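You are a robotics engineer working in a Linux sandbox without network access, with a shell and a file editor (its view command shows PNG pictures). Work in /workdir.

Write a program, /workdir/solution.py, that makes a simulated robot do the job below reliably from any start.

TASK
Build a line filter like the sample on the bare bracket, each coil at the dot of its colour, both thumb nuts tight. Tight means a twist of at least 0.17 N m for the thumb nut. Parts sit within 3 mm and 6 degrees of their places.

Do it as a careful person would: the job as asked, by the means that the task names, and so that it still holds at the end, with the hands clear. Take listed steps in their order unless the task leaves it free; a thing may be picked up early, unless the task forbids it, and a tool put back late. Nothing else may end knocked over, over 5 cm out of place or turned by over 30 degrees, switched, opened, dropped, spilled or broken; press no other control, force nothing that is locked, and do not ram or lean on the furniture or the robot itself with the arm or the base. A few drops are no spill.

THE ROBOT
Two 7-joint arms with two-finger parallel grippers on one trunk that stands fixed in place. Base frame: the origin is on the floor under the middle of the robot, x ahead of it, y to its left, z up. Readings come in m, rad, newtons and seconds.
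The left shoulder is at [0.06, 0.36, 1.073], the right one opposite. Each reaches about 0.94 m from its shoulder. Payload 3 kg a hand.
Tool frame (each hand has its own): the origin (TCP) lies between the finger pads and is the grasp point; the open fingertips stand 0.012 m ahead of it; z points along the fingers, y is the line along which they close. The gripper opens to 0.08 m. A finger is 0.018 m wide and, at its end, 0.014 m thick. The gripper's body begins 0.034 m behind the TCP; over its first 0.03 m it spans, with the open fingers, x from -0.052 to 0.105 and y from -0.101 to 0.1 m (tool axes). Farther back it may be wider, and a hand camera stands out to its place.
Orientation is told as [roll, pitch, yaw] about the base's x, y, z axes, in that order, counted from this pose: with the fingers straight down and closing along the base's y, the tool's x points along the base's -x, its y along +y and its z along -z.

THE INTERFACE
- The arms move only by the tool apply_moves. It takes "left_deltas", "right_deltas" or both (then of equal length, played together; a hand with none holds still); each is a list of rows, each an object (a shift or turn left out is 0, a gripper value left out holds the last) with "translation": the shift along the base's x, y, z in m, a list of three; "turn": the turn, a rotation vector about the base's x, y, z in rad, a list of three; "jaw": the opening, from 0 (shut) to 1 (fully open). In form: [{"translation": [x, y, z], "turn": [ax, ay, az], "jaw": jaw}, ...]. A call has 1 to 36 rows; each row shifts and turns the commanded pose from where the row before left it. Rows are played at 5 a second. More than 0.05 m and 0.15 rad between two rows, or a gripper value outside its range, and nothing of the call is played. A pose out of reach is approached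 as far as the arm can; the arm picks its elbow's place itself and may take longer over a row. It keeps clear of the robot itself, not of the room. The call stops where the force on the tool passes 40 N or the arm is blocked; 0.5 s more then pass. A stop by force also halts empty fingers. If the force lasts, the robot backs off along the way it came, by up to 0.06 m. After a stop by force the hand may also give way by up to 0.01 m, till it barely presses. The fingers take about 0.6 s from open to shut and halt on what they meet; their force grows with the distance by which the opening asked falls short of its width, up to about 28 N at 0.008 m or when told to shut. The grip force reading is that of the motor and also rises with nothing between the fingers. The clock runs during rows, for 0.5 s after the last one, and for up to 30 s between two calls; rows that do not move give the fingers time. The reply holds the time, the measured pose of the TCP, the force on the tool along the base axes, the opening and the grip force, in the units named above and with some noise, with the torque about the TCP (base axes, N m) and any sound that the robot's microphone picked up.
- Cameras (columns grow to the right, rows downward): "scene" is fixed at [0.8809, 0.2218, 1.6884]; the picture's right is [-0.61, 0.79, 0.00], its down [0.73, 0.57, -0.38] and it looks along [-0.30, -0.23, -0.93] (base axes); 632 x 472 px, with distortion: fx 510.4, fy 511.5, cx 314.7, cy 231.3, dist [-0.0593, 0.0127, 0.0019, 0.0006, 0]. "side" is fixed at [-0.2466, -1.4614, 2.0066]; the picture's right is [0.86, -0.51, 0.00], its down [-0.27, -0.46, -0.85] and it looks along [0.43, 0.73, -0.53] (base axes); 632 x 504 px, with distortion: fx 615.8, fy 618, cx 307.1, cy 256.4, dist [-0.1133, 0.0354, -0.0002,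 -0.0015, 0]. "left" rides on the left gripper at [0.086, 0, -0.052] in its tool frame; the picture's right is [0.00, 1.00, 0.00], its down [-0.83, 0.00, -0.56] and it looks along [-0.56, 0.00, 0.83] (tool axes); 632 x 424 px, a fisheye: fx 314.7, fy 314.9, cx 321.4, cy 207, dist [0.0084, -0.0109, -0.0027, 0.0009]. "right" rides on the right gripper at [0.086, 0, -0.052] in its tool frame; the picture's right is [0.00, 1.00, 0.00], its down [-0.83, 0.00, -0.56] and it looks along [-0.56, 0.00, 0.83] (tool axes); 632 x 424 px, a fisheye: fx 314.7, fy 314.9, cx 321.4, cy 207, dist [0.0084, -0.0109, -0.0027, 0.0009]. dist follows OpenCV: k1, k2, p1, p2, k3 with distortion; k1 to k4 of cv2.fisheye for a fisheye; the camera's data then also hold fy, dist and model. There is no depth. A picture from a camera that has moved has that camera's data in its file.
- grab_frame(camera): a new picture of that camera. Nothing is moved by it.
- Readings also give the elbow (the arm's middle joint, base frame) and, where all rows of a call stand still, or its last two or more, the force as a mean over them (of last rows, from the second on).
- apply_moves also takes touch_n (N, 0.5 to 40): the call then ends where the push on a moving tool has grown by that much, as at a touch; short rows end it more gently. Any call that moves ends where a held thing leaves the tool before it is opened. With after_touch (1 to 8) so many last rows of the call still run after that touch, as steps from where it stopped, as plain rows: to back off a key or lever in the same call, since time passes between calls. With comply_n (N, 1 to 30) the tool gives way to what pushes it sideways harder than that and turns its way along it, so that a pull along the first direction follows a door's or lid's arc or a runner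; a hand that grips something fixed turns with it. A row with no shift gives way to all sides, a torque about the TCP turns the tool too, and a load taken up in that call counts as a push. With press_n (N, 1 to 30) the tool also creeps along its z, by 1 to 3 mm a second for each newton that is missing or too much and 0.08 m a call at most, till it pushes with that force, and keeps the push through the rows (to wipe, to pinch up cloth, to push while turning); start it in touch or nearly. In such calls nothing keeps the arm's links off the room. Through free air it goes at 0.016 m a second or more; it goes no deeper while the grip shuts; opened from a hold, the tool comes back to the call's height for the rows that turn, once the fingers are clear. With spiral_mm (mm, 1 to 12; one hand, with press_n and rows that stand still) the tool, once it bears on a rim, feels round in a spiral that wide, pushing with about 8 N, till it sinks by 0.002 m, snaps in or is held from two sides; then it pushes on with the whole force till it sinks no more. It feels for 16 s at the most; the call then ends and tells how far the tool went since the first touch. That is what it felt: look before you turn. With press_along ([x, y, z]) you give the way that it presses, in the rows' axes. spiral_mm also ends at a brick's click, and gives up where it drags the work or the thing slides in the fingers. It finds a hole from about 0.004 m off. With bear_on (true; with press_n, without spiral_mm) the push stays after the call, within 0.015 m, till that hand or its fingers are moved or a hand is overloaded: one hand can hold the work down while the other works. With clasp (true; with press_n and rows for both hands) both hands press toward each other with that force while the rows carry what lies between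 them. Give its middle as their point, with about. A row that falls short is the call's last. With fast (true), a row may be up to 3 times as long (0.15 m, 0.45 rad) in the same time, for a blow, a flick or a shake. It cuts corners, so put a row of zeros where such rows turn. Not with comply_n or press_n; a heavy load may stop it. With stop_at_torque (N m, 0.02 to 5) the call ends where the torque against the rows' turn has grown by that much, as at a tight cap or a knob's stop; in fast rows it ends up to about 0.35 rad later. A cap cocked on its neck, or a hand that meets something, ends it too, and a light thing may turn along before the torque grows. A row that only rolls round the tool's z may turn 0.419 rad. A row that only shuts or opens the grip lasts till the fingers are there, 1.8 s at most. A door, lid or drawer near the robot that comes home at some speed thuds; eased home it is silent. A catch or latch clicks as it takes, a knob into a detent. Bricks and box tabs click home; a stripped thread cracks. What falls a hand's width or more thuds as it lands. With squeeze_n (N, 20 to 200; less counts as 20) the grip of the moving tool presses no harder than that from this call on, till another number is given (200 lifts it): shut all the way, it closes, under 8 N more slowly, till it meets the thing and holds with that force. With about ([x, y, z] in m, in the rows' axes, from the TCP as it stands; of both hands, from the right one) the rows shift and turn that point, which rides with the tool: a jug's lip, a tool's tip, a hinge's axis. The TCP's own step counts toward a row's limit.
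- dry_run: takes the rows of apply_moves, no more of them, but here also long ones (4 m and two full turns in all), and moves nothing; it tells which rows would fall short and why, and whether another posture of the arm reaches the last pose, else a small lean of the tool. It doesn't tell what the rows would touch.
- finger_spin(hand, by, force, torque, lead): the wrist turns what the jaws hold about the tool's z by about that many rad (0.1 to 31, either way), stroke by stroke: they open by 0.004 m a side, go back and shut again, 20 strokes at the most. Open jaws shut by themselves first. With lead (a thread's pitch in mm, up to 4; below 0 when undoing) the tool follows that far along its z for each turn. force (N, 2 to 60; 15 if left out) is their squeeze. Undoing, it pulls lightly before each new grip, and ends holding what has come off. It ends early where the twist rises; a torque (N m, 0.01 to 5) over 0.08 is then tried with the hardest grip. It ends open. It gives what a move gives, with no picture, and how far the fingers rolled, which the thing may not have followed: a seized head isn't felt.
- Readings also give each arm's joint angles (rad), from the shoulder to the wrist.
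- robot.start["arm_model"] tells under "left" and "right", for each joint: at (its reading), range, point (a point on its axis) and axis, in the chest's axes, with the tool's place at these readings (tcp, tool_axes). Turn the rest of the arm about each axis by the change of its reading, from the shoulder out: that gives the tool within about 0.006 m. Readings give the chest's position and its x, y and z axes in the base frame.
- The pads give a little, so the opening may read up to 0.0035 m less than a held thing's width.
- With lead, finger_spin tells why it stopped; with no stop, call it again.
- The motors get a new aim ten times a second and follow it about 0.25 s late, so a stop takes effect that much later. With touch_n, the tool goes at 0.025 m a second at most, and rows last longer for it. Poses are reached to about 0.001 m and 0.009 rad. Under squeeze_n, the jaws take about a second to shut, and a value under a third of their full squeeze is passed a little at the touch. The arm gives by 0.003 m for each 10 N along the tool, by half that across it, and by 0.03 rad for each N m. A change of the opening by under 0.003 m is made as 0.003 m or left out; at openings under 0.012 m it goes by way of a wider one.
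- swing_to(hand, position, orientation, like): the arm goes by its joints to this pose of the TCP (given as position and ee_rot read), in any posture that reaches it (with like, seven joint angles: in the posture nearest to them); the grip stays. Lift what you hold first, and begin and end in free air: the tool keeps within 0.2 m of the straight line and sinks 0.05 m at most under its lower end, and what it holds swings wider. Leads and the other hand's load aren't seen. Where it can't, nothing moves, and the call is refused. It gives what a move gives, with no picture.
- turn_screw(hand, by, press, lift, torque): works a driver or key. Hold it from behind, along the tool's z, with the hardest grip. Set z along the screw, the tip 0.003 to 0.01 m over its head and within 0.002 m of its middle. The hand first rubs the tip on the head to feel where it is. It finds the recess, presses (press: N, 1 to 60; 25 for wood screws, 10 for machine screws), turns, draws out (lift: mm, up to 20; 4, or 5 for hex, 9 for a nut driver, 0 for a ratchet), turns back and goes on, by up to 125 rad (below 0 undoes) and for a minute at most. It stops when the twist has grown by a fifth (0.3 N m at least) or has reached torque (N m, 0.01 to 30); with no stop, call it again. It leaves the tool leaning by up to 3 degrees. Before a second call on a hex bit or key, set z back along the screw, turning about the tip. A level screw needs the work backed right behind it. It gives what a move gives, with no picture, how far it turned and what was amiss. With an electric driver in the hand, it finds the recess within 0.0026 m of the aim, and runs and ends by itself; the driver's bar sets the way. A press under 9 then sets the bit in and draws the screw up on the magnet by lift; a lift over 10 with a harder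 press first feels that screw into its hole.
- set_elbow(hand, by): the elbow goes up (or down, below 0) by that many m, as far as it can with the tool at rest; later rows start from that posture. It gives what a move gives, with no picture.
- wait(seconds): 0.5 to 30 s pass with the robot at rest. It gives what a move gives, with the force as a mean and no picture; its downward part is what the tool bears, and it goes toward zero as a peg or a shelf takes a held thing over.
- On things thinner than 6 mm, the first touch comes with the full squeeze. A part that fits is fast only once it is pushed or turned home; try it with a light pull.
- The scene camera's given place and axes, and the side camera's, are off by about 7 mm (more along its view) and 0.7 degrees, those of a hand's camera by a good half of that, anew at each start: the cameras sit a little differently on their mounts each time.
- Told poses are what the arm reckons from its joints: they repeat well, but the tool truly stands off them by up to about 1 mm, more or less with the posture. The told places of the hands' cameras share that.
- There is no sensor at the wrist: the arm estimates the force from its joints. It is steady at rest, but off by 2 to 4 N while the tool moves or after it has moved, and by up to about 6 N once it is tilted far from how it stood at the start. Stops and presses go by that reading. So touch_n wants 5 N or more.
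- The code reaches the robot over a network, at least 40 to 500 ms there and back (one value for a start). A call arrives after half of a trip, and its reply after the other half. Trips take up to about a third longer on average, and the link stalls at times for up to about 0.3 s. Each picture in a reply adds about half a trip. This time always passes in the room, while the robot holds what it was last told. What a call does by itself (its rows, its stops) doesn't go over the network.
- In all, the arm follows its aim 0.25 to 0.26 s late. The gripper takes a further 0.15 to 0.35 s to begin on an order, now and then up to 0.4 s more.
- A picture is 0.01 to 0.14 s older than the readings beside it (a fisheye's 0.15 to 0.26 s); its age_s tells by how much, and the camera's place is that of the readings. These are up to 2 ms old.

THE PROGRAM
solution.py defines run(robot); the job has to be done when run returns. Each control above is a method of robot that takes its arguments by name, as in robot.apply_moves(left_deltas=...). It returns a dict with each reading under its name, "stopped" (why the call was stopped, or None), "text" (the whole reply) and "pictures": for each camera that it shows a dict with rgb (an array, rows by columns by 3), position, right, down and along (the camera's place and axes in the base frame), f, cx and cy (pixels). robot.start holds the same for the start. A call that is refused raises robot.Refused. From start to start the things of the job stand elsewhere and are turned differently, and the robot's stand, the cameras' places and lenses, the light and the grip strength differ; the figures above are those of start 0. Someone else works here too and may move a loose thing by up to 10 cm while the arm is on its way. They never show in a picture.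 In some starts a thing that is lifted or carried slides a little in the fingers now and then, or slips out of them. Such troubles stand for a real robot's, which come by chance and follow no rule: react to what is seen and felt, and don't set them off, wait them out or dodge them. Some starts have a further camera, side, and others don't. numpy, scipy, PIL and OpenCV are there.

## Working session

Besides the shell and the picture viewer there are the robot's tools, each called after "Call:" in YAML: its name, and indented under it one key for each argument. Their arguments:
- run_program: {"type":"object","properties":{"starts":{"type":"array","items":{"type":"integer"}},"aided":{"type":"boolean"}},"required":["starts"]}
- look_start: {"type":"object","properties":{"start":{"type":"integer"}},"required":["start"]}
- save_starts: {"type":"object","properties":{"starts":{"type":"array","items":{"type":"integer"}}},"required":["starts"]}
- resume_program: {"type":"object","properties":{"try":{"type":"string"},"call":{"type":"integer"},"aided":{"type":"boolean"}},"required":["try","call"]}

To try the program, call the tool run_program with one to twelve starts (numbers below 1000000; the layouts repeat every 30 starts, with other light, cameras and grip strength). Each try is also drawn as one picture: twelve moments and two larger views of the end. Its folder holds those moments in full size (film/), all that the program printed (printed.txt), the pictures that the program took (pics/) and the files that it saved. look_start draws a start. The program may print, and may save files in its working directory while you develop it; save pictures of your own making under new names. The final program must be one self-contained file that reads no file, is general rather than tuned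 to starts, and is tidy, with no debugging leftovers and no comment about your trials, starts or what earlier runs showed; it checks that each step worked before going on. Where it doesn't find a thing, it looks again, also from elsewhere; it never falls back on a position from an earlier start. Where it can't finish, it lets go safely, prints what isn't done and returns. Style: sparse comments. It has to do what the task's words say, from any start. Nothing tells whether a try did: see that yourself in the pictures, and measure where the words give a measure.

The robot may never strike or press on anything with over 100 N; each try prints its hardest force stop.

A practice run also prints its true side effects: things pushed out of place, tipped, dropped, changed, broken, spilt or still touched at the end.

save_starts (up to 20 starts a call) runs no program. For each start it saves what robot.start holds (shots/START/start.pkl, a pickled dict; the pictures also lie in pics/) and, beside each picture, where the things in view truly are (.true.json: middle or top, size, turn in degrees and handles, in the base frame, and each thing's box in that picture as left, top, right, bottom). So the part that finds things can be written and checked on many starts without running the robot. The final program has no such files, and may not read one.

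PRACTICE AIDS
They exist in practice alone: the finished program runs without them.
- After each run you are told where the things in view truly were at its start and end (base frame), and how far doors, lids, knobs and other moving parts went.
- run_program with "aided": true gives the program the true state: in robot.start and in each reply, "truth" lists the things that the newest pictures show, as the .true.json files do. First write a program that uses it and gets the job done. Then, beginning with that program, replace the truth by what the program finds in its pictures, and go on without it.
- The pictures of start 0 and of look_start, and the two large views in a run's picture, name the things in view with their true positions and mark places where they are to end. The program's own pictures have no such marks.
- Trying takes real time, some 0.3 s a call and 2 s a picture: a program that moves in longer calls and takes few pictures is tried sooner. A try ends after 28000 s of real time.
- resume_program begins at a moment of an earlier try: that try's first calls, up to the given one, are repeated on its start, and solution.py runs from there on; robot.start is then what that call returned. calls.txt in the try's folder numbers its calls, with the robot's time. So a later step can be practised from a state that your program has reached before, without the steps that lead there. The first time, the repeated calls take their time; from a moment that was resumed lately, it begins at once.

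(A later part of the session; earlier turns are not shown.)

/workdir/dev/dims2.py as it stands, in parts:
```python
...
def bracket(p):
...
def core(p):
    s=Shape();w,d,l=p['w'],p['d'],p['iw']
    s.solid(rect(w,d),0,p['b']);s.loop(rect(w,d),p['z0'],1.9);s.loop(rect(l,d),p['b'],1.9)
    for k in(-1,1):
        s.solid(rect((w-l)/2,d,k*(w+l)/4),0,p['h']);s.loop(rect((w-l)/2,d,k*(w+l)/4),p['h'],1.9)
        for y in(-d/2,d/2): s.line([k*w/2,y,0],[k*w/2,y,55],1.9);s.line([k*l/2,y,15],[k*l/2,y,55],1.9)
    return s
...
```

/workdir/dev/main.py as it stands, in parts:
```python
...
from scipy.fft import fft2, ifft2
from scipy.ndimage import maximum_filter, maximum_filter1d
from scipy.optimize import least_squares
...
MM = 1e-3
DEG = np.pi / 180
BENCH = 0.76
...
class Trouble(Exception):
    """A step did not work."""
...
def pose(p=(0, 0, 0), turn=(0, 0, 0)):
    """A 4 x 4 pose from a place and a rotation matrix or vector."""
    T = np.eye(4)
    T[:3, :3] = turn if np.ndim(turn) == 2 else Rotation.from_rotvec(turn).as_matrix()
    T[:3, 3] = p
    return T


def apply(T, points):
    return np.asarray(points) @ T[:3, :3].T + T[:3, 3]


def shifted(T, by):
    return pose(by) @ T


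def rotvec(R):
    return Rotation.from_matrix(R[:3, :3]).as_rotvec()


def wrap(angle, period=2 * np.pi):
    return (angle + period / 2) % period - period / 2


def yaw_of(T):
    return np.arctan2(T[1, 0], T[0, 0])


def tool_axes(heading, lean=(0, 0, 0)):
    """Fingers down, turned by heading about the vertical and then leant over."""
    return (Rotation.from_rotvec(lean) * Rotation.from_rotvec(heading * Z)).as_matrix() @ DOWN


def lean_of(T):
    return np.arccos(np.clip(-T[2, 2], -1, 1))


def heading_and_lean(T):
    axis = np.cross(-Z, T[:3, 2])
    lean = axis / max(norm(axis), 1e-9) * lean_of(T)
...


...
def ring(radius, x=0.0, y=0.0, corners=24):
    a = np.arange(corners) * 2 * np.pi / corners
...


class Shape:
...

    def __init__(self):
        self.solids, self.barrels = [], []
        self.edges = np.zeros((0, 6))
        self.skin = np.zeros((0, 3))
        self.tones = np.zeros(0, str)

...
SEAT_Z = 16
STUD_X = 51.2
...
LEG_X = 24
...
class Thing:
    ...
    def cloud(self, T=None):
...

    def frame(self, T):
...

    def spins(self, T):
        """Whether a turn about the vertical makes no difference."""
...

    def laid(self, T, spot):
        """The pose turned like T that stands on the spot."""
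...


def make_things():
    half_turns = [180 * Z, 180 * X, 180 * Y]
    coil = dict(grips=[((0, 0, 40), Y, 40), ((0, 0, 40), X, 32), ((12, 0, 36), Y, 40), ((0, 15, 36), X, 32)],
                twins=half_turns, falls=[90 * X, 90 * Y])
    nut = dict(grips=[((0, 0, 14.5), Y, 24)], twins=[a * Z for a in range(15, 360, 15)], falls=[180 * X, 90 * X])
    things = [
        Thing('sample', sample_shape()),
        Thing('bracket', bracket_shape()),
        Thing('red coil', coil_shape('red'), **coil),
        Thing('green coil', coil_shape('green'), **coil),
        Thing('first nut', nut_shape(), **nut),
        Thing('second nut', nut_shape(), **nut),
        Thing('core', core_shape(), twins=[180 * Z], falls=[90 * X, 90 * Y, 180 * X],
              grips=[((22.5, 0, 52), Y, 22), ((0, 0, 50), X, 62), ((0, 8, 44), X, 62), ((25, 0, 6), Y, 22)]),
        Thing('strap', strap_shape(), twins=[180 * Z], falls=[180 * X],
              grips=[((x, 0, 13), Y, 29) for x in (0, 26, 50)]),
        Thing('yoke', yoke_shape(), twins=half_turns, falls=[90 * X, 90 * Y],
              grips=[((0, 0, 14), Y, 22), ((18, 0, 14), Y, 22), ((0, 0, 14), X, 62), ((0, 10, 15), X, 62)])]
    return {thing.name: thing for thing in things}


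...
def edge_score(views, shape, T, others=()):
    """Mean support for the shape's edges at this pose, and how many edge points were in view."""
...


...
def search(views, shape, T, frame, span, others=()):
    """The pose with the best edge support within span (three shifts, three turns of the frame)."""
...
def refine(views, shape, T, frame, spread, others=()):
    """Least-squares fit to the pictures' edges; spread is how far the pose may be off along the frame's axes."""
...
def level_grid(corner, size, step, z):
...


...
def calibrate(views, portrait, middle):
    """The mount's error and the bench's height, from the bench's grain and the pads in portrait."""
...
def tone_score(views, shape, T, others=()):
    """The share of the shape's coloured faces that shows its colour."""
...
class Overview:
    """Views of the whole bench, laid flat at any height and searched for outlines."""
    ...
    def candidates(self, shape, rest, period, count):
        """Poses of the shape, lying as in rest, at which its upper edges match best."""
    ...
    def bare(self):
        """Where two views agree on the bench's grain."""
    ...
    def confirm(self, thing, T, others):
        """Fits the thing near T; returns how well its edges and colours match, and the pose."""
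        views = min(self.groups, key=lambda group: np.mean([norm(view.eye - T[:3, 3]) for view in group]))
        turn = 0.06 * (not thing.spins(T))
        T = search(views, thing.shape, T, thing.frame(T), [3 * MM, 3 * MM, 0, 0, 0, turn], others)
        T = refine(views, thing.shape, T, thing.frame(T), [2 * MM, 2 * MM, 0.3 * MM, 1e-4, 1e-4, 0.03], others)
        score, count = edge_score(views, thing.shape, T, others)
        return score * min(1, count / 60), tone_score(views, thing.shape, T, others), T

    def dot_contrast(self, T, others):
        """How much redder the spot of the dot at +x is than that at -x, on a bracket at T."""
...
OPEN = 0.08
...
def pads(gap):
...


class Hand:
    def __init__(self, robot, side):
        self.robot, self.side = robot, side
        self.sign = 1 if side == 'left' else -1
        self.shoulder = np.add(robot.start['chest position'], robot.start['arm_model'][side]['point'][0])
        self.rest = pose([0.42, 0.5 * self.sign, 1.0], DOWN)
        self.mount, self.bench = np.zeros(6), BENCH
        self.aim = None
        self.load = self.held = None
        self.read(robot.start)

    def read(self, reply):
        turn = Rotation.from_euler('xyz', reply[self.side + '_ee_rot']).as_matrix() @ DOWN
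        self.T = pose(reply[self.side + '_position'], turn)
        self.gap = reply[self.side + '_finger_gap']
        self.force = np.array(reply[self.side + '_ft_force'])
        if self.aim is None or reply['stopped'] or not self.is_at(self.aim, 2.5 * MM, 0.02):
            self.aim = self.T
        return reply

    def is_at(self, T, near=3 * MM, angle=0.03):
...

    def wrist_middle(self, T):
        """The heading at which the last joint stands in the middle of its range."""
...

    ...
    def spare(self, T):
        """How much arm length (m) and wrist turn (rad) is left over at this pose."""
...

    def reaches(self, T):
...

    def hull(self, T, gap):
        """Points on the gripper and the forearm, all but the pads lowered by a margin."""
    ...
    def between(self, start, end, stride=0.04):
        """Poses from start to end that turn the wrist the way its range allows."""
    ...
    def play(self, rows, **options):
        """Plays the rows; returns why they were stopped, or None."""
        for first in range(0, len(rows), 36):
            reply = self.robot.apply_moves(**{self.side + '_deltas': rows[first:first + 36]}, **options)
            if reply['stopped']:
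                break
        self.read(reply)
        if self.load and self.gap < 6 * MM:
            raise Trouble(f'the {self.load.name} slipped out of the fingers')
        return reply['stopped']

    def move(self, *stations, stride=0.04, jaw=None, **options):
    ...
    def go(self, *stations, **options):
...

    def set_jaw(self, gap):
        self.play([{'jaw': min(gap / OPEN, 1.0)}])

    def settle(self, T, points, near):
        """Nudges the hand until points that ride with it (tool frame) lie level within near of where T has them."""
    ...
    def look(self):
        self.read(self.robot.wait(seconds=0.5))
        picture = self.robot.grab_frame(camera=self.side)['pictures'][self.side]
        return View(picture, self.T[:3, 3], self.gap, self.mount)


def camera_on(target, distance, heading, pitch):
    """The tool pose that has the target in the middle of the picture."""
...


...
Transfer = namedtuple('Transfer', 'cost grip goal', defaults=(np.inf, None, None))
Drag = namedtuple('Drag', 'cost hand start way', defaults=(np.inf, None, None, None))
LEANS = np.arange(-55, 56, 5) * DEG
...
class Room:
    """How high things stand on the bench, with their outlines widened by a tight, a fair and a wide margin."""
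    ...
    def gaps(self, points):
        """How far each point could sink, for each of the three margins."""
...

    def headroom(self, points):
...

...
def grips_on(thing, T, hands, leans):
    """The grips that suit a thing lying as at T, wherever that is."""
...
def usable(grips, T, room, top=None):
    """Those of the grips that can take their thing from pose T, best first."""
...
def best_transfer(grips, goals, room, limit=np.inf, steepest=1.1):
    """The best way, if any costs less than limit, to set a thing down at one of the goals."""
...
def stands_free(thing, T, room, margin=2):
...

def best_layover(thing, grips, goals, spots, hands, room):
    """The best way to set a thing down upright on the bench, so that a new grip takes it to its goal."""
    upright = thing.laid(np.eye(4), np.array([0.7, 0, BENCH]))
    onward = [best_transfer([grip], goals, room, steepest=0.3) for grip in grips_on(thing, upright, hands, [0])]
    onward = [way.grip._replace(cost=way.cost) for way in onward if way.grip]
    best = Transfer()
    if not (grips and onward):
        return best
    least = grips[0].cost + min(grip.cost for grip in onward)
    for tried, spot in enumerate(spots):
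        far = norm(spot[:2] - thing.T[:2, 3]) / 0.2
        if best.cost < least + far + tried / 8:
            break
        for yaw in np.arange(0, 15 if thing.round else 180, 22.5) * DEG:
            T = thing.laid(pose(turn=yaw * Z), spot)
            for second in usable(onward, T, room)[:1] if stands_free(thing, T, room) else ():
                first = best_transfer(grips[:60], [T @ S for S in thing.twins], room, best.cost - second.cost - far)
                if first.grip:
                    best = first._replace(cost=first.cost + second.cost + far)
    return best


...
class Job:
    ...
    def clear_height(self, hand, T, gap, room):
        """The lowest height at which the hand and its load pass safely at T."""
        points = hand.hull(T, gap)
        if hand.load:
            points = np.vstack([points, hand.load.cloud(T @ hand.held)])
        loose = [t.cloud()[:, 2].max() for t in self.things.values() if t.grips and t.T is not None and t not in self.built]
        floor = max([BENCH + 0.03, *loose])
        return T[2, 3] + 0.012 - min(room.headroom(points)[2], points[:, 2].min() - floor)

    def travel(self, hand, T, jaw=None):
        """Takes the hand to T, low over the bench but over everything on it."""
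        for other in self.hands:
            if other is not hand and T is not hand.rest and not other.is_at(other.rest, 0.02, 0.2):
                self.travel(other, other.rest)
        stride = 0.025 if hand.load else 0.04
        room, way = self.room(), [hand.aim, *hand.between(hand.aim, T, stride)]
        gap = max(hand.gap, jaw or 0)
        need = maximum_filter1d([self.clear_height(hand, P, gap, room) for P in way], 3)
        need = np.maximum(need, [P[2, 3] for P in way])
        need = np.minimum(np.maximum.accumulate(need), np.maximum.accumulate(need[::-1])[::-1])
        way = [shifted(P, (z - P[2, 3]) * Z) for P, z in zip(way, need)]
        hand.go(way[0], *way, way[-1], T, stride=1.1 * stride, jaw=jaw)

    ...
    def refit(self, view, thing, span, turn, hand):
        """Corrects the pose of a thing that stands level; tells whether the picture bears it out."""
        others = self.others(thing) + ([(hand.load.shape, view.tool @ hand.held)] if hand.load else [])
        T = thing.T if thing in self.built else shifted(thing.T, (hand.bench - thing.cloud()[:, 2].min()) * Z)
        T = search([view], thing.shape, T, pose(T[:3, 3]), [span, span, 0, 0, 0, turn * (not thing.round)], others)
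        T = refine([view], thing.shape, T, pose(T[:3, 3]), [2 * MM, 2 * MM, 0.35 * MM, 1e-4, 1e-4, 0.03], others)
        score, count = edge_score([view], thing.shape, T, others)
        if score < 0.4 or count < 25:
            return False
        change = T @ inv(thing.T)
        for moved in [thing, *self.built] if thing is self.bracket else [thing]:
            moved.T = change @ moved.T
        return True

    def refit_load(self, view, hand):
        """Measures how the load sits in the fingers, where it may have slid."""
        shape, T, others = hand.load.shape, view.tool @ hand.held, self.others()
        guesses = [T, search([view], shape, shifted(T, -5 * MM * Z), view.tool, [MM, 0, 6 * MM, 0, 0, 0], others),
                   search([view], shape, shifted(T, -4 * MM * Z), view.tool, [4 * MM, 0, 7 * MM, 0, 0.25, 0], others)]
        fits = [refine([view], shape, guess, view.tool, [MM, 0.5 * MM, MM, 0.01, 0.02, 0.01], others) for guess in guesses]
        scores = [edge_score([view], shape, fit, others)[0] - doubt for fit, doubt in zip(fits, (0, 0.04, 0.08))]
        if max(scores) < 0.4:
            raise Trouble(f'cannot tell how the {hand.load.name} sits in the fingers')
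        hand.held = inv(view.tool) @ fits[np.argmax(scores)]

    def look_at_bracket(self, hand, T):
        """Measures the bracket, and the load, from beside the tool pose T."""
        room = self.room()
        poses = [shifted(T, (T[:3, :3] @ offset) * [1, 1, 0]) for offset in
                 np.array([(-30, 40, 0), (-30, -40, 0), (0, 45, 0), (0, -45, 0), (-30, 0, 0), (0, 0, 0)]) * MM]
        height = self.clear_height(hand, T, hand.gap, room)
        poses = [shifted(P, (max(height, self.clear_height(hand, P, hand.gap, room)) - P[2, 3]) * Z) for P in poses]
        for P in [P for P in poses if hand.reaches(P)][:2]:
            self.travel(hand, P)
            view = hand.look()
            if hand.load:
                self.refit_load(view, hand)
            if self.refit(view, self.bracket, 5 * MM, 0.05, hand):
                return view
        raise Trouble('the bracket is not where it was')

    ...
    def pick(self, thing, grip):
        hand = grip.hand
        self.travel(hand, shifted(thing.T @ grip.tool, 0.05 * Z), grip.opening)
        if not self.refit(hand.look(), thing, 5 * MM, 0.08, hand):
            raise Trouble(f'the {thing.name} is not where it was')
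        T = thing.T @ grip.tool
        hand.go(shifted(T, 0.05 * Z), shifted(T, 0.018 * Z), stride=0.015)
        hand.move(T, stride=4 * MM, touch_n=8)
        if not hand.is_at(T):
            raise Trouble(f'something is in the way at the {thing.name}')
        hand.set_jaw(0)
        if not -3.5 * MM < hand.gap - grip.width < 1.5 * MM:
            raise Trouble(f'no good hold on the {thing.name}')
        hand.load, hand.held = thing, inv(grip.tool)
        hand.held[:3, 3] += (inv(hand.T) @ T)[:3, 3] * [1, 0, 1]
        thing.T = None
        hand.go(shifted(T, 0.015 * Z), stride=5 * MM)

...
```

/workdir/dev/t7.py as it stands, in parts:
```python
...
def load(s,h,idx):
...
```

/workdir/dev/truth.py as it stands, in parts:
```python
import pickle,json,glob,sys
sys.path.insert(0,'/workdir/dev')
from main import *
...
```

```bash
cd /workdir/dev && python3 - <<'E'
p='src/35_finding.py';s=open(p).read()
s=s.replace('''"""Fits the thing near T; returns how well its edges and colours match, and the pose."""''','''"""Fits the thing near T; returns how well its edges and colours match, and the pose."""''')
s=s.replace("""        return score * min(1, count / 60), tone_score(views, thing.shape, T, others), T
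""","""        tone = tone_score(views, thing.shape, T, others) / (0.15 if 'coil' in thing.name else 0.6)
        return score * min(1, count / 60) * min(1, tone), T
""")
open(p,'w').write(s)
p='src/50_plan.py';s=open(p).read()
a=s.index("def best_layover")
s=s[:a]+'''def best_grips(thing, hands, room, leans=LEANS):
    return usable(grips_on(thing, thing.T, hands, leans), thing.T, room, thing.cloud()[:, 2].max())


def onward_grips(thing, T, goals, hands, room):
    """The upright grips that take a thing lying as at T to one of its goals, with the cost of that."""
    ways = [best_transfer([grip], goals, room, steepest=0.3) for grip in grips_on(thing, T, hands, [0])]
    return [way.grip._replace(cost=way.cost) for way in ways if way.grip]


def best_layover(thing, grips, rest, onward, spots, room):
    """The best way to set a thing down on a free spot, lying as in rest, ready for one of the onward grips."""
    best = Transfer()
    if not (grips and onward):
        return best
    least = grips[0].cost + min(grip.cost for grip in onward)
    for tried, spot in enumerate(spots):
        far = norm(spot[:2] - thing.T[:2, 3]) / 0.2
        if best.cost < least + far + tried / 8:
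            break
        for yaw in np.arange(0, 15 if thing.spins(rest) else 180, 22.5) * DEG:
            T = thing.laid(pose(turn=yaw * Z) @ rest, spot)
            for second in usable(onward, T, room)[:1] if stands_free(thing, T, room) else ():
                level = [T @ S for S in thing.twins] + [thing.laid(pose(turn=np.pi * Z) @ T, spot)] * (rest[2, 2] < 0.9)
                first = best_transfer(grips[:80], level, room, best.cost - second.cost - far)
                if first.grip:
                    best = first._replace(cost=first.cost + second.cost + far)
    return best


def best_drag(thing, hands, room):
    """The best way to slide a flat thing nearer under a fingertip, to where it can be gripped."""
    best, grips = Drag(), grips_on(thing, thing.T, hands, LEANS[7:-7:2])
    top = np.r_[apply(thing.T, thing.middle)[:2], thing.cloud()[:, 2].max()]
    for hand in hands if top[2] < BENCH + 0.016 else ():
        out, starts = np.arctan2(*(top - hand.shoulder)[1::-1]), []
        styles = [(OPEN, lean, heading) for lean in (0, 2, 4, 6, 7) for heading in (75, 90, 105, 255, 270, 285)]
        styles += [(0, lean, heading) for lean in range(10, 41, 5) for heading in range(0, 360, 30)]
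        for (gap, lean, heading), along in itertools.product(styles, (0, -0.025, 0.025, -0.05, 0.05)):
            T = pose(turn=tool_axes(out + heading * DEG, lean * DEG * np.array([np.sin(out), -np.cos(out), 0])))
            tips = apply(T, pads(gap))
            if gap:
                tips = tips[tips[:, :2] @ [np.cos(out), np.sin(out)] > 0]
            T = shifted(T, top + along * thing.T[:3, 0] - tips[tips[:, 2] < tips[:, 2].min() + 0.3 * MM].mean(0))
            if abs(along) < thing.shape.skin[:, 0].max() - 8 * MM:
                starts.append((room.cost(hand, T, gap) + abs(along) / 0.025, T, gap))
        starts = sorted((start for start in starts if np.isfinite(start[0])), key=lambda start: start[0])[:20]
        for aside, length in itertools.product((0, -0.5, 0.5, -1, 1), (0.02, 0.04, 0.06, 0.09)) if starts else ():
            way = -length * np.array([np.cos(out + aside), np.sin(out + aside), 0])
            steps = np.linspace(0, way, 5)[1:]
            if all(stands_free(thing, shifted(thing.T, step), room, 0) for step in steps):
                for grip in usable(grips, shifted(thing.T, way), room, top[2])[:1]:
                    for cost, T, gap in starts:
                        cost += grip.cost + length / 0.06
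                        if cost < best.cost:
                            cost += max(room.cost(hand, shifted(T, step), gap) for step in steps)
                            best = min(best, Drag(cost, hand, T, gap, way), key=lambda drag: drag.cost)
    return best


'''
s=s.replace("Drag = namedtuple('Drag', 'cost hand start way', defaults=(np.inf, None, None, None))","Drag = namedtuple('Drag', 'cost hand start gap way', defaults=(np.inf, None, None, None, None))")
open(p,'w').write(s)
p='src/40_hand.py';s=open(p).read()
s=s.replace("self.mount, self.bench = np.zeros(6), BENCH\n","self.mount, self.bench, self.calibrated = np.zeros(6), BENCH, False\n")
s=s.replace("        self.force = np.array(reply[self.side + '_ft_force'])\n","        self.twist = reply[self.side + '_moment'][2]\n")
s=s.replace("""    def set_jaw(self, gap):""","""    def ease(self, T, stride=5 * MM):
        \"\"\"Goes gently to T, where nothing should be in the way.\"\"\"
        self.move(T, stride=stride, touch_n=9)
        if not self.is_at(T):
            raise Trouble(f'something is in the way of the {self.side} hand')

    def set_jaw(self, gap):""")
s=s.replace("""        if self.load and self.gap < 6 * MM:
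            raise Trouble(f'the {self.load.name} slipped out of the fingers')
""","""        if self.load and self.gap < 6 * MM:
            lost, self.load = self.load, None
            raise Trouble(f'the {lost.name} slipped out of the fingers')
""")
open(p,'w').write(s)
p='src/10_geometry.py';s=open(p).read()
s=s.replace("maximum_filter, maximum_filter1d","distance_transform_edt, maximum_filter, maximum_filter1d")
open(p,'w').write(s)
E
cat > src/60_job.py <<'E'
# ---------------------------------------------------------------- the job

ORDER = ('core', 'red coil', 'green coil', 'yoke', 'strap', 'first nut', 'second nut')
SURVEY = [(0, 0.3, 0.32, 0.72), (0, -0.3, 0.36, 0.72), (-1.4, 0.55, 0.3, 0.7), (1.4, 0.55, 0.3, 0.7)]
SURVEY_LINES = [(0.29, -0.08), (0.17, 0.04), (0.41, -0.19)]
PECKS = [np.vstack([[0, 0], ring(radius, corners=count)]) * MM for radius, count in ((0, 1), (0.5, 4), (1, 8))]
PITCH = 0.8
NUT_GRIP = 14.5 * MM
TIGHT = 0.17


class Job:
    def __init__(self, robot):
        self.robot = robot
        self.hands = [Hand(robot, 'left'), Hand(robot, 'right')]
        self.things = make_things()
        self.bracket, self.core = self.things['bracket'], self.things['core']
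        self.built = []
        self.red_side = 0
        self.bare = False
        self.doubts, self.bad_spots, self.bad_grips = [], [], []

    def others(self, *but):
        return [(t.shape, t.T) for t in self.things.values() if t.T is not None and t not in but]

    def room(self, *but):
        return Room([apply(T, shape.skin) for shape, T in self.others(*but)])

    def seats(self, thing):
        """The thing's places in the bracket's frame."""
        if thing.round:
            taken = [apply(inv(self.bracket.T), t.T[:3, 3])[0] for t in self.built if t.round and t is not thing]
            spots = [(x, 89) for x in (-STUD_X, STUD_X) if all(x * other < 0 for other in taken)]
        else:
            spots = [{'core': (0, SEAT_Z), 'yoke': (0, 72), 'strap': (0, 80), 'red coil': (self.red_side * LEG_X, 30),
                      'green coil': (-self.red_side * LEG_X, 30)}[thing.name]]
        return [pose([x * MM, 0, z * MM]) for x, z in spots]

    def goals(self, thing):
        on_core = 'coil' in thing.name and self.core in self.built
        base = self.bracket.T
        if on_core:
            base = pose(self.core.T[:3, 3] - SEAT_Z * MM * Z, (yaw_of(base) + wrap(yaw_of(self.core.T) - yaw_of(base), np.pi)) * Z)
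        return [base @ seat @ S for seat in self.seats(thing) for S in thing.twins]

    def in_place(self, thing, height=2.5 * MM):
        for goal in self.goals(thing):
            off = apply(thing.T, thing.middle) - apply(goal, thing.middle)
            if norm(off[:2]) < 2.5 * MM and abs(off[2]) < height and norm(rotvec(thing.T @ inv(goal))) < (5 + 4 * thing.round) * DEG:
                return True
        return False

    # ------------------------------------------------------------ moving about

    def clear_height(self, hand, T, gap, room):
        """The lowest height at which the hand and its load pass safely at T."""
        points = hand.hull(T, gap)
        if hand.load:
            points = np.vstack([points, hand.load.cloud(T @ hand.held)])
        loose = [t.cloud()[:, 2].max() for t in self.things.values() if t.grips and t.T is not None and t not in self.built]
        floor = min(max([BENCH + 0.03, *loose]), BENCH + 0.062)
        return T[2, 3] + 0.012 - min(room.headroom(points)[2], points[:, 2].min() - floor)

    def travel(self, hand, T, jaw=None):
        """Takes the hand to T, low over the bench but over everything on it."""
        for other in self.hands:
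            if other is not hand and T is not hand.rest:
                self.park(other)
        stride = 0.025 if hand.load else 0.04
        room, way = self.room(), [hand.aim, *hand.between(hand.aim, T, stride)]
        gap = max(hand.gap, jaw or 0)
        need = maximum_filter1d([self.clear_height(hand, P, gap, room) for P in way], 3)
        need = np.maximum(need, [P[2, 3] for P in way])
        need = np.minimum(np.maximum.accumulate(need), np.maximum.accumulate(need[::-1])[::-1])
        way = [shifted(P, (z - P[2, 3]) * Z) for P, z in zip(way, need)]
        hand.go(*way, way[-1], stride=1.1 * stride, jaw=jaw)
        if not hand.is_at(T):
            hand.ease(T)

    def park(self, hand):
        if not hand.is_at(hand.rest, 0.02, 0.2):
            self.travel(hand, hand.rest)

    # ------------------------------------------------------------ looking

    def survey(self, hand, y):
        views = []
        for heading, pitch, distance, x in SURVEY:
            hand.move(camera_on([x, y, BENCH], distance, heading, pitch), jaw=OPEN)
            views.append(hand.look())
        hand.go(hand.rest)
        if not hand.calibrated:
            portrait = copy.copy(views[0])
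            portrait.rgb, portrait.fields = np.median([view.rgb for view in views], 0).astype(np.uint8), {}
            hand.mount, hand.bench, hand.calibrated = calibrate(views, portrait, (0.7, y))
        return views

    def take_stock(self):
        """Looks over the bench, again from elsewhere while anything is missing or unsure."""
        groups = []
        for lines in SURVEY_LINES:
            groups += [self.survey(hand, y) for hand, y in zip(self.hands, lines)]
            overview = Overview(groups)
            self.bare |= overview.bare()
            if self.locate(overview) and all(hand.calibrated for hand in self.hands):
                break
        if self.bracket.T is None or not self.red_side:
            raise Trouble('the bracket with its two dots is not to be seen')

    def locate(self, overview):
        """Brings the poses of the loose things up to date; tells whether all are sure."""
        def judge(thing, T):
            merit, T = overview.confirm(thing, T, self.others(thing, *self.built[:0]))
            return merit - 0.12 * sum(norm(T[:3, 3] - spot) < 0.01 for name, spot in self.doubts if name == thing.name), T

        loose = [t for t in self.things.values() if t not in self.built]
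        before = self.bracket.T
        found = {t: (0, None) if t.T is None else judge(t, t.T) for t in loose}
        for thing in loose:
            thing.T = found[thing][1] if found[thing][0] > 0.45 else None
        for upright in (True, False):
            for thing in [t for t in loose if t.T is None]:
                room = self.room(*self.built) if thing is self.bracket else self.room()
                fits = [judge(thing, T) for T in self.guesses(thing, overview, room, upright)]
                found[thing] = max([found[thing], *fits], key=lambda fit: fit[0])
                if found[thing][0] > (0.5 if upright else 0.38):
                    thing.T = found[thing][1]
        for thing in (self.things['sample'], self.bracket):
            if thing.T is not None and not (thing is self.bracket and self.built):
                ways = [(overview.dot_contrast(T, self.others(thing)), T) for T in (thing.T, thing.T @ pose(turn=np.pi * Z))]
                contrast, thing.T = max(ways, key=lambda way: abs(way[0]))
                if thing is self.bracket:
                    self.red_side = np.sign(contrast) * (abs(contrast) > 0.2)
        if self.built and self.bracket.T is None:
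            self.bracket.T = before
            return False
        if self.built:
            if abs(wrap(yaw_of(self.bracket.T) - yaw_of(before))) > np.pi / 2:
                self.bracket.T = self.bracket.T @ pose(turn=np.pi * Z)
            for thing in self.built:
                thing.T = self.bracket.T @ inv(before) @ thing.T
        return self.red_side != 0 and all(found[t][0] > 0.42 for t in loose)

    def guesses(self, thing, overview, room, upright):
        """Poses worth checking for a thing: upright on the bench, or else on its side or on the bracket."""
        rests = thing.rests[:1] if upright else thing.rests[1:]
        poses = []
        for rest in rests:
            period = 0.01 if thing.spins(rest) else np.pi * (1 if rest[2, 2] > 0.9 else 2)
            near = [T for T in overview.candidates(thing.shape, rest, period, 30)
                    if (room.gaps(thing.cloud(T))[:, 0] < -3 * MM).mean() < 0.35]
            poses += near[:5 if thing.grips else 2]
        if thing.grips and not upright and self.bracket.T is not None:
            poses += [shifted(self.bracket.T @ seat, lift * Z) for seat in self.seats(thing)
                      for lift in ((0, 2.5 * MM, 5 * MM) if thing.round else (0,))]
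        return poses

    def refit(self, view, thing, hand, span, turn, least=0.4, rise=0):
        """Corrects the pose of a thing that stands level; tells whether the picture bears it out."""
        others = self.others(thing) + ([(hand.load.shape, view.tool @ hand.held)] if hand.load else [])
        drop = hand.bench - thing.cloud()[:, 2].min()
        T = shifted(thing.T, drop * Z) if abs(drop) < 4 * MM else thing.T
        T = search([view], thing.shape, T, thing.frame(T), [span, span, rise, 0, 0, turn * (not thing.spins(T))], others)
        T = refine([view], thing.shape, T, thing.frame(T), [2 * MM, 2 * MM, 0.35 * MM + rise / 2, 1e-4, 1e-4, 0.03], others)
        score, count = edge_score([view], thing.shape, T, others)
        if score < least or count < 25:
            return False
        change = T @ inv(thing.T)
        for moved in [thing, *self.built] if thing is self.bracket else [thing]:
            moved.T = change @ moved.T
        return True

    def refit_load(self, view, hand):
        """Measures how the load sits in the fingers, where it may have slid or turned."""
        shape, T, others = hand.load.shape, view.tool @ hand.held, self.others()
        guesses = [T, search([view], shape, T, view.tool, [0, 0, MM, 0, 0.2, 0], others),
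                   search([view], shape, shifted(T, -5 * MM * Z), view.tool, [MM, 0, 6 * MM, 0, 0, 0], others),
                   search([view], shape, shifted(T, -4 * MM * Z), view.tool, [4 * MM, 0, 7 * MM, 0, 0.25, 0], others)]
        fits = [refine([view], shape, guess, view.tool, [MM, 0.5 * MM, MM, 0.01, 0.02, 0.01], others) for guess in guesses]
        scores = [edge_score([view], shape, fit, others)[0] - doubt for fit, doubt in zip(fits, (0, 0.03, 0.04, 0.08))]
        if max(scores) < 0.4:
            raise Trouble(f'it is not clear how the {hand.load.name} sits in the fingers')
        hand.held = inv(view.tool) @ fits[np.argmax(scores)]

    def look_at_bracket(self, hand, T):
        """Measures the bracket, and the load, from beside the tool pose T."""
        room = self.room()
        poses = [shifted(T, (T[:3, :3] @ offset) * [1, 1, 0]) for offset in
                 np.array([(-30, 40, 0), (-30, -40, 0), (0, 45, 0), (0, -45, 0), (-30, 0, 0), (0, 0, 0)]) * MM]
        height = self.clear_height(hand, T, hand.gap, room)
        poses = [shifted(P, (max(height, self.clear_height(hand, P, hand.gap, room)) - P[2, 3]) * Z) for P in poses]
        for P in [P for P in poses if hand.reaches(P)][:2]:
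            self.travel(hand, P)
            view = hand.look()
            if hand.load:
                self.refit_load(view, hand)
            if self.refit(view, self.bracket, hand, 5 * MM, 0.05):
                return view
        raise Trouble('the bracket is not where it was')

    def look_at(self, thing, hand, tool, jaw):
        """Measures a loose thing from over the tool pose."""
        self.travel(hand, shifted(tool, 0.05 * Z), jaw)
        view = hand.look()
        if not (self.refit(view, thing, hand, 5 * MM, 0.08, 0.5) or self.refit(view, thing, hand, 12 * MM, 0.25)):
            self.doubts.append((thing.name, thing.T[:3, 3]))
            raise Trouble(f'the {thing.name} is not where it was')

    # ------------------------------------------------------------ picking and setting down

    def pick(self, thing, grip):
        hand = grip.hand
        self.look_at(thing, hand, thing.T @ grip.take, grip.opening)
        take = thing.T @ grip.take
        self.bad_grips.append((hand, take))
        hand.ease(shifted(take, 0.05 * Z))
        hand.ease(shifted(take, 0.018 * Z))
        hand.ease(take, 4 * MM)
        hand.set_jaw(0)
        if not -3.6 * MM < hand.gap - grip.width < 1.5 * MM:
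            raise Trouble(f'the fingers got no good hold on the {thing.name}')
        self.bad_grips.pop()
        hand.load, hand.held = thing, inv(grip.tool)
        hand.held[:3, 3] += (inv(hand.T) @ thing.T @ grip.tool)[:3, 3] * [1, 0, 1]
        thing.T = None
        hand.go(shifted(take, 0.015 * Z), stride=5 * MM)

    def let_go(self, hand, T):
        """Opens the fingers on a load that rests at T."""
        hand.load.T, hand.load = T, None
        hand.set_jaw(hand.gap + (7 if hand.gap > 25 * MM else 9) * MM)

    def free_spots(self, thing, T, room):
        """Spots of bare bench with space for the thing, the nearest to T first."""
        grid = level_grid(Overview.CORNER, Overview.SIZE, Overview.STEP, BENCH)
        space = distance_transform_edt(self.bare) * Overview.STEP
        radius = norm(thing.shape.skin - thing.middle, axis=1).max()
        spots = grid[::14, ::14][space[::14, ::14] > 0.6 * radius + 0.015]
        spots = [spot for spot in spots[room.gaps(spots)[:, 2] > -MM] if spot[0] < 0.86
                 and all(norm(spot[:2] - bad[:2]) > 0.05 for bad in self.bad_spots)]
        return sorted(spots, key=lambda spot: norm(spot[:2] - T[:2, 3]))

    def set_down(self, hand, goal):
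        tool = goal @ inv(hand.held)
        self.bad_spots.append(apply(goal, hand.load.middle))
        self.travel(hand, shifted(tool, 0.025 * Z))
        hand.move(shifted(tool, -2 * MM * Z), stride=2.5 * MM, touch_n=7)
        if hand.T[2, 3] > tool[2, 3] + 8 * MM:
            raise Trouble(f'something lies where the {hand.load.name} was to be set down')
        self.bad_spots.pop()
        self.let_go(hand, goal)
        hand.go(shifted(hand.aim, 0.03 * Z), stride=0.01)

    def put_aside(self, hand):
        """Sets the load down on the nearest free spot, the way up that it hangs."""
        thing, room = hand.load, self.room()
        now = hand.T @ hand.held
        up = np.eye(3)[abs(now[2, :3]).argmax()] * np.sign(now[2, abs(now[2, :3]).argmax()])
        level = pose(turn=Rotation.align_vectors([Z], [now[:3, :3] @ up])[0].as_matrix()) @ now
        for spot, yaw in itertools.product(self.free_spots(thing, now, room), (0, 0.8, -0.8, 1.6, -1.6)):
            goal = thing.laid(pose(turn=yaw * Z) @ level, spot)
            if stands_free(thing, goal, room) and room.cost(hand, shifted(goal @ inv(hand.held), 2 * MM * Z), hand.gap + 0.01) < 2:
                return self.set_down(hand, goal)
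        raise Trouble(f'there is no free spot for the {thing.name}')

    def drag(self, thing, drag):
        hand, start = drag.hand, inv(thing.T) @ drag.start
        self.look_at(thing, hand, drag.start, drag.gap)
        hand.ease(shifted(thing.T @ start, 0.05 * Z))
        hand.ease(shifted(thing.T @ start, 4 * MM * Z))
        hand.move(shifted(hand.aim, -7 * MM * Z), stride=MM, touch_n=6)
        hand.move(shifted(hand.aim, -1.5 * MM * Z))
        hand.move(shifted(hand.aim, drag.way), stride=4 * MM)
        thing.T = shifted(thing.T, drag.way)
        hand.go(shifted(hand.aim, 0.02 * Z), stride=0.01)

    # ------------------------------------------------------------ mounting

    def feel_in(self, hand, seat, entry, pecks):
        """Taps about the expected spot until the load sinks past its entry; tells whether it did."""
        depth = min(2.5 * MM, entry - 2 * MM)
        span = hand.load.shape.skin[:, 0].max() * 0.8
        points = apply(hand.held, [-span * X, span * X])
        hand.go(shifted(seat, (hand.aim[2, 3] - seat[2, 3]) * Z), stride=0.015)
        hand.move(shifted(seat, (entry + 2.5 * MM) * Z), stride=5 * MM, touch_n=8)
        if hand.T[2, 3] > seat[2, 3] + entry + 4 * MM:
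            return False
        for offset in pecks:
            above = shifted(seat, [*offset, entry + 2.5 * MM])
            hand.move(above)
            hand.settle(above, points, 0.25 * MM)
            hand.move(shifted(hand.aim, -(depth + 4 * MM) * Z), stride=1.5 * MM, touch_n=6)
            if hand.T[2, 3] < seat[2, 3] + entry - depth + 0.5 * MM:
                return True
        return False

    def lower(self, hand, z):
        """Lowers the load until it rests; tells whether that is at height z."""
        for _ in range(3):
            hand.move(shifted(hand.aim, (z - hand.aim[2, 3] - MM) * Z), stride=2 * MM, touch_n=10)
            if hand.T[2, 3] < z + 2 * MM:
                return True
            hand.go(shifted(hand.T, 2 * MM * Z))
        return False

    def mount(self, hand, goal):
        """Puts the load in its place."""
        thing = hand.load
        entry = {'core': 4.6, 'coil': 42, 'yoke': 0, 'strap': 13.4, 'nut': 10.4}[thing.name.split()[-1]] * MM
        for pecks in PECKS:
            view = self.look_at_bracket(hand, goal @ inv(hand.held))
            if 'coil' in thing.name:
                self.refit(view, self.core, hand, 2 * MM, 0.03, 0.35)
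            goal = min(self.goals(thing), key=lambda T: norm(rotvec(T @ inv(goal))) + 20 * norm((T - goal)[:3, 3]))
            seat = goal @ inv(hand.held)
            if self.room().headroom(hand.hull(seat, hand.gap + 7 * MM))[0] < -3 * MM or hand.spare(seat)[0] < 0:
                raise Trouble(f'the {thing.name} sits too askew in the fingers')
            if self.feel_in(hand, seat, entry, pecks) and self.lower(hand, seat[2, 3] + 5.5 * MM * thing.round):
                break
        else:
            raise Trouble(f'the {thing.name} does not go into its place')
        self.let_go(hand, shifted(goal, 5.2 * MM * thing.round * Z))
        if thing.round:
            return self.screw_down(thing, hand)
        hand.go(shifted(hand.aim, 0.03 * Z), stride=0.01)
        self.built.append(thing)
        try:
            view = self.look_at_bracket(hand, hand.aim)
        finally:
            self.built.pop()
        if not (self.refit(view, thing, hand, 3 * MM, 0.05, 0.25) and self.in_place(thing)):
            raise Trouble(f'the {thing.name} is not seen in its place')
        self.built.append(thing)

    def centre_on(self, nut, hand):
        """Sets the open jaws round a nut on its stud; returns how far that has yet to go down."""
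        if not self.refit(hand.look(), nut, hand, 2.5 * MM, 0, rise=3 * MM):
            raise Trouble(f'the {nut.name} is not seen on its stud')
        T = pose(nut.T[:3, 3] + NUT_GRIP * Z, tool_axes(heading_and_lean(hand.aim)[0]))
        hand.move(T)
        hand.settle(T, [0 * Z], 0.4 * MM)
        return nut.T[2, 3] - self.goals(nut)[0][2, 3]

    def twist(self, hand):
        """Turns the nut on with the hardest grip; returns the twist that it took."""
        def turn(steps):
            readings = []
            for _ in range(steps):
                hand.move(pose(hand.aim[:3, 3], Rotation.from_rotvec(-0.06 * Z).as_matrix() @ hand.aim[:3, :3]))
                readings.append(hand.twist)
            return readings

        idle = turn(4)
        hand.set_jaw(0)
        loaded = turn(10)
        hand.set_jaw(34 * MM)
        idle += turn(4)
        return np.convolve(loaded, np.ones(5) / 5, 'valid').max() - np.mean(idle)

    def screw_down(self, nut, hand):
        self.centre_on(nut, hand)
        for _ in range(5):
            reply = hand.read(self.robot.finger_spin(hand=hand.side, by=31, lead=PITCH, torque=0.25))
            nut.T = shifted(nut.T, -reply['fingers rolled'] / (2 * np.pi) * PITCH * MM * Z)
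            if self.centre_on(nut, hand) < 1.5 * MM and reply['stopped']:
                break
        else:
            raise Trouble(f'the {nut.name} does not run down')
        twists = []
        while len(twists) < 4 and max(twists, default=0) < 1.35 * TIGHT:
            hand.go(pose(hand.aim[:3, 3], tool_axes(hand.wrist_middle(hand.aim) + 0.6)))
            self.centre_on(nut, hand)
            twists.append(self.twist(hand))
        hand.go(shifted(hand.aim, 0.03 * Z), stride=0.01)
        if max(twists) < 1.1 * TIGHT:
            raise Trouble(f'the {nut.name} is not tight')
        self.built.append(nut)

    def return_to(self, nut):
        """Takes up the work on a nut that sits on its stud."""
        room = self.room(nut)
        grips = usable(grips_on(nut, nut.T, self.hands, [0]), nut.T, room)
        if not grips:
            raise Trouble(f'no hand reaches the {nut.name}')
        hand, take = grips[0].hand, nut.T @ grips[0].take
        self.look_at(nut, hand, take, grips[0].opening)
        hand.ease(nut.T @ grips[0].take)
        self.screw_down(nut, hand)

    # ------------------------------------------------------------ deciding

    def grips_for(self, thing, room, leans=LEANS):
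        """The grips for a thing as it lies, with those like one that failed put back."""
        def failures(grip):
            take = thing.T @ grip.take
            return sum(hand is grip.hand and norm((T - take)[:3, 3]) < 0.015 and norm(rotvec(T @ inv(take))) < 0.3
                       for hand, T in self.bad_grips)

        grips = [grip._replace(cost=grip.cost + 2 * failures(grip)) for grip in best_grips(thing, self.hands, room, leans)]
        return sorted(grips, key=lambda grip: grip.cost)

    def layover(self, thing, grips, room):
        """The best way to set a thing down handier: upright, or else a quarter turn nearer to that."""
        spots = self.free_spots(thing, thing.T, room)
        upright = shifted(thing.rests[0], [0.7, 0, BENCH])
        best = best_layover(thing, grips, thing.rests[0], onward_grips(thing, upright, self.goals(thing), self.hands, room), spots, room)
        if not best.grip and thing.T[2, 2] < 0.9:
            for rest in [rest for rest in thing.rests if abs(rest[2, 2]) < 0.1]:
                onward = grips_on(thing, shifted(rest, [0.7, 0, BENCH]), self.hands, [-0.7, 0.7])
                best = min(best, best_layover(thing, grips, rest, onward, spots[:25], room), key=lambda way: way.cost)
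        return best

    def fetch_ahead(self, thing):
        """Moves a part that the growing filter would put out of reach; tells whether it did."""
        earlier = [self.things[name] for name in ORDER[:ORDER.index(thing.name)] if self.things[name] not in self.built]
        later = Room([apply(T, shape.skin) for shape, T in self.others(thing, *earlier)]
                     + [t.cloud(self.goals(t)[0]) for t in earlier if not t.round])
        then = np.inf
        for leans in ([0], LEANS):
            then = min([then, *[grip.cost for grip in self.grips_for(thing, later, leans)]])
            if then < 5:
                return False
        grips = self.grips_for(thing, self.room(thing))
        if not grips or grips[0].cost > then - 1.5:
            return False
        both = Room([apply(T, shape.skin) for shape, T in self.others(thing)]
                    + [t.cloud(self.goals(t)[0]) for t in earlier if not t.round])
        way = self.layover(thing, grips, both)
        if way.grip:
            self.pick(thing, way.grip)
            self.set_down(way.grip.hand, way.goal)
        return way.grip is not None

    def advance(self, thing):
        """Mounts the thing, or brings it to where and how it can be mounted from."""
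        if thing.T is None:
            raise Trouble(f'the {thing.name} is not to be found')
        if thing.round and self.in_place(thing, 7 * MM):
            return self.return_to(thing)
        if self.in_place(thing):
            return self.built.append(thing)
        room, goals = self.room(thing), self.goals(thing)
        for leans in ([0], LEANS):
            grips = self.grips_for(thing, room, leans)
            direct = best_transfer(grips, goals, room, steepest=0.02 if thing.round else 0.3)
            if direct.cost < 2.5:
                break
        layover = self.layover(thing, grips, room) if direct.cost > 5 else Transfer()
        if layover.cost + 2 < direct.cost:
            self.pick(thing, layover.grip)
            self.set_down(layover.grip.hand, layover.goal)
        elif direct.grip:
            self.pick(thing, direct.grip)
            self.mount(direct.grip.hand, direct.goal)
        else:
            drag = best_drag(thing, self.hands, room)
            if not drag.hand:
                raise Trouble(f'no hand can get at the {thing.name}')
            self.drag(thing, drag)

    def stand_back(self):
        """Sets down what the hands hold and parks them."""
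        for hand in self.hands:
            hand.read(self.robot.wait(seconds=0.5))
            if hand.load and hand.gap > 6 * MM:
                self.put_aside(hand)
            elif not hand.is_at(hand.rest, 0.02, 0.2):
                hand.load = None
                hand.set_jaw(hand.gap + 8 * MM)
        for hand in self.hands:
            self.park(hand)

    def build(self):
        stale, troubles, moves = True, 0, 0
        while len(self.built) < len(ORDER) and troubles < 12 and moves < 40:
            try:
                if stale:
                    if troubles:
                        self.stand_back()
                    self.take_stock()
                    stale, moves = False, moves + 1
                waiting = [self.things[name] for name in ORDER if self.things[name] not in self.built]
                if not any(self.fetch_ahead(t) for t in waiting[1:] if t.T is not None):
                    self.advance(waiting[0])
                moves += 1
            except (Trouble, self.robot.Refused) as trouble:
                print(f'{trouble}; looking again')
                stale, troubles = True, troubles + 1


def run(robot):
    job = Job(robot)
    job.build()
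    try:
        job.stand_back()
    except (Trouble, robot.Refused) as trouble:
        print(f'The hands could not be parked: {trouble}')
    missing = [name for name in ORDER if job.things[name] not in job.built]
    print('Not mounted: ' + ', '.join(missing) if missing else 'The filter is built and both nuts are tight.')
E
sh build.sh; cat > wrap.py <<'E'
"""dev wrapper: logs and traces"""
import sys,pickle,copy,os,traceback,functools,time; sys.path.insert(0,'/workdir/dev')
import importlib.util
SRC='/workdir/dev/main.py'
from truth import *
import main
LOG=[];STATE={}
def fmt(T,F=None):
    if F is not None: T=inv(F)@T
    return f"{(T[:3,3]*1e3).round(1)}{(rotvec(T)/DEG).round(1)}"
class Spy:
    def __init__(s,r): s.r=r;s.start=r.start;s.n=0;s.t=0;s.last=None;s.Refused=r.Refused
    def __getattr__(s,k):
        f=getattr(s.r,k)
        def g(**a):
            d=f(**a);s.n+=1;s.t=d.get('time_s',s.t);s.last=d
            if d.get('stopped') and 'as much as was asked' not in d['stopped']: note('STOP',k,d['stopped'][:120])
            ex=[l for l in d['text'].split('\n') if not l.startswith(('left','right','chest','time','stopped'))] if k!='grab_frame' else []
            if ex: note('   ',k,*ex)
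            return d
        return g
TR=open('trace.txt','w') if 'runs' in os.getcwd() or not os.getcwd().startswith('/workdir/dev') else sys.stdout
def note(*a):
    r=STATE.get('robot');print(f'[{r.n} {r.t:.0f}s]' if r else '',*a,file=TR,flush=True)
def around(cls,name):
    def deco(fn):
        old=getattr(cls,name);setattr(cls,name,lambda *a,**k: fn(old,*a,**k))
    return deco
def tinit(s,*a): Exception.__init__(s,*a);note('TROUBLE',*a)
Trouble.__init__=tinit
@around(Hand,'look')
def _(old,h):
    v=old(h);j=STATE['job']
    LOG.append(dict(tag=sys._getframe(2).f_code.co_name+' '+(h.load.name if h.load else ''),hand=h.side,view=v,n=STATE['robot'].n,truth=STATE['robot'].last.get('truth'),W={n:None if t.T is None else t.T.copy() for n,t in j.things.items()},load=h.load and h.load.name,held=None if h.held is None else h.held.copy()))
    for e in LOG[:-24]: e['view'].fields={}
    v.idx=len(LOG)-1;return v
@around(Job,'refit')
def _(old,j,v,th,h,*a,**k):
    T=th.T.copy();ok=old(j,v,th,h,*a,**k);oth=j.others(th)+([(h.load.shape,v.tool@h.held)] if h.load else [])
    note(f'  #{v.idx} refit',th.name,ok,fmt(th.T,T),np.round(edge_score([v],th.shape,th.T,oth),2),'inB '+fmt(th.T,j.bracket.T) if th.T[2,3]>.772 else '');return ok
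@around(Job,'refit_load')
def _(old,j,v,h):
    T=h.held.copy();old(j,v,h);note(f'  #{v.idx} load',((h.held-T)[:3,3]*1e3).round(1),(rotvec(h.held@inv(T))/DEG).round(1),np.round(edge_score([v],h.load.shape,v.tool@h.held,j.others()),2))
@around(Job,'pick')
def _(old,j,th,g):
    tk=th.T@g.take
    note('PICK',th.name,g.hand.side,'cost',round(g.cost,1),'at',(g.tool[:3,3]*1e3).round(),'w',g.width,'lean',round(lean_of(th.T@g.tool)/DEG),'tilt',round(abs(tk[2,1])/DEG),'open',round(g.opening*1e3),'from',th.T[:3,3].round(3));old(j,th,g);note('  gap',g.hand.gap)
@around(Job,'set_down')
def _(old,j,h,goal):
    note('SETDOWN',h.load.name,fmt(goal),'lean',round(lean_of(goal@inv(h.held))/DEG));old(j,h,goal)
@around(Job,'drag')
def _(old,j,th,d):
    note('DRAG',th.name,d.hand.side,round(lean_of(d.start)/DEG),d.gap,d.way.round(3));old(j,th,d)
@around(Job,'twist')
def _(old,j,h):
    r=old(j,h);note('  TWIST',round(r,3));return r
@around(Job,'locate')
def _(old,j,o):
    t=time.process_time();r=old(j,o);note('LOCATE',r,f'{time.process_time()-t:.0f}s cpu',[(h.calibrated,round(h.bench,4)) for h in j.hands],j.red_side,*[f'{n}:{None if t.T is None else (t.T[:3,3]*1e3).round().astype(int).tolist()}'+('' if t.T is None or t.T[2,2]>.99 else f'up{t.T[2,:3].round(1)}') for n,t in j.things.items() if t not in j.built]);return r
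@around(Job,'advance')
def _(old,j,th):
    checkpoint(j,str(STATE['robot'].n+STATE.get('n0',0)));return old(j,th)
@around(Hand,'move')
def _(old,h,*st,**k):
    s=old(h,*st,**k);f=sys._getframe(2)
    if 'touch_n' in k and h.load and f.f_code.co_name!='ease': 
        L=f.f_locals;S=L['seat'][:3,3] if 'seat' in L else L['tool'][:3,3] if 'tool' in L else np.r_[h.T[:2,3],L['z']];note('   ',f.f_code.co_name,'stop' if s else 'free',((h.T[:3,3]-S)*1e3).round(1))
    return s
def save(j):
    for e in LOG: e['view'].fields={}
    pickle.dump(dict(log=LOG,W={n:t.T for n,t in j.things.items()},mounts={h.side:(h.mount,h.bench) for h in j.hands}),open('log.pkl','wb'))
@around(Job,'__init__')
def _(old,j,r): old(j,r);STATE['job']=j
def full(robot):
    STATE['robot']=r=Spy(robot)
    try: main.run(r)
    finally: save(STATE['job'])
def checkpoint(j,name):
    r=STATE['robot'];rs=[(o,o.robot) for o in (j,*j.hands)]
    for o,_ in rs:o.robot=None
    pickle.dump(j,open(f'job_{name}.pkl','wb'))
    for o,x in rs:o.robot=x
def restore(robot,path):
    r=Spy(robot);STATE['robot']=r;j=pickle.load(open(path,'rb'));STATE['job']=j;STATE['n0']=int(path.split('_')[-1][:-4])
    for o in (j,*j.hands):o.robot=r
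    for n,t in make_things().items():
        T=j.things[n].T;j.things[n].__dict__.update(t.__dict__);j.things[n].T=T
    return j
E
cat > sol_full.py <<'E'
import sys; sys.path.insert(0,'/workdir/dev')
import wrap
def run(robot): wrap.full(robot)
E
cp sol_full.py ../solution.py; python3 -c "import wrap"
```

```text
(no output)
```

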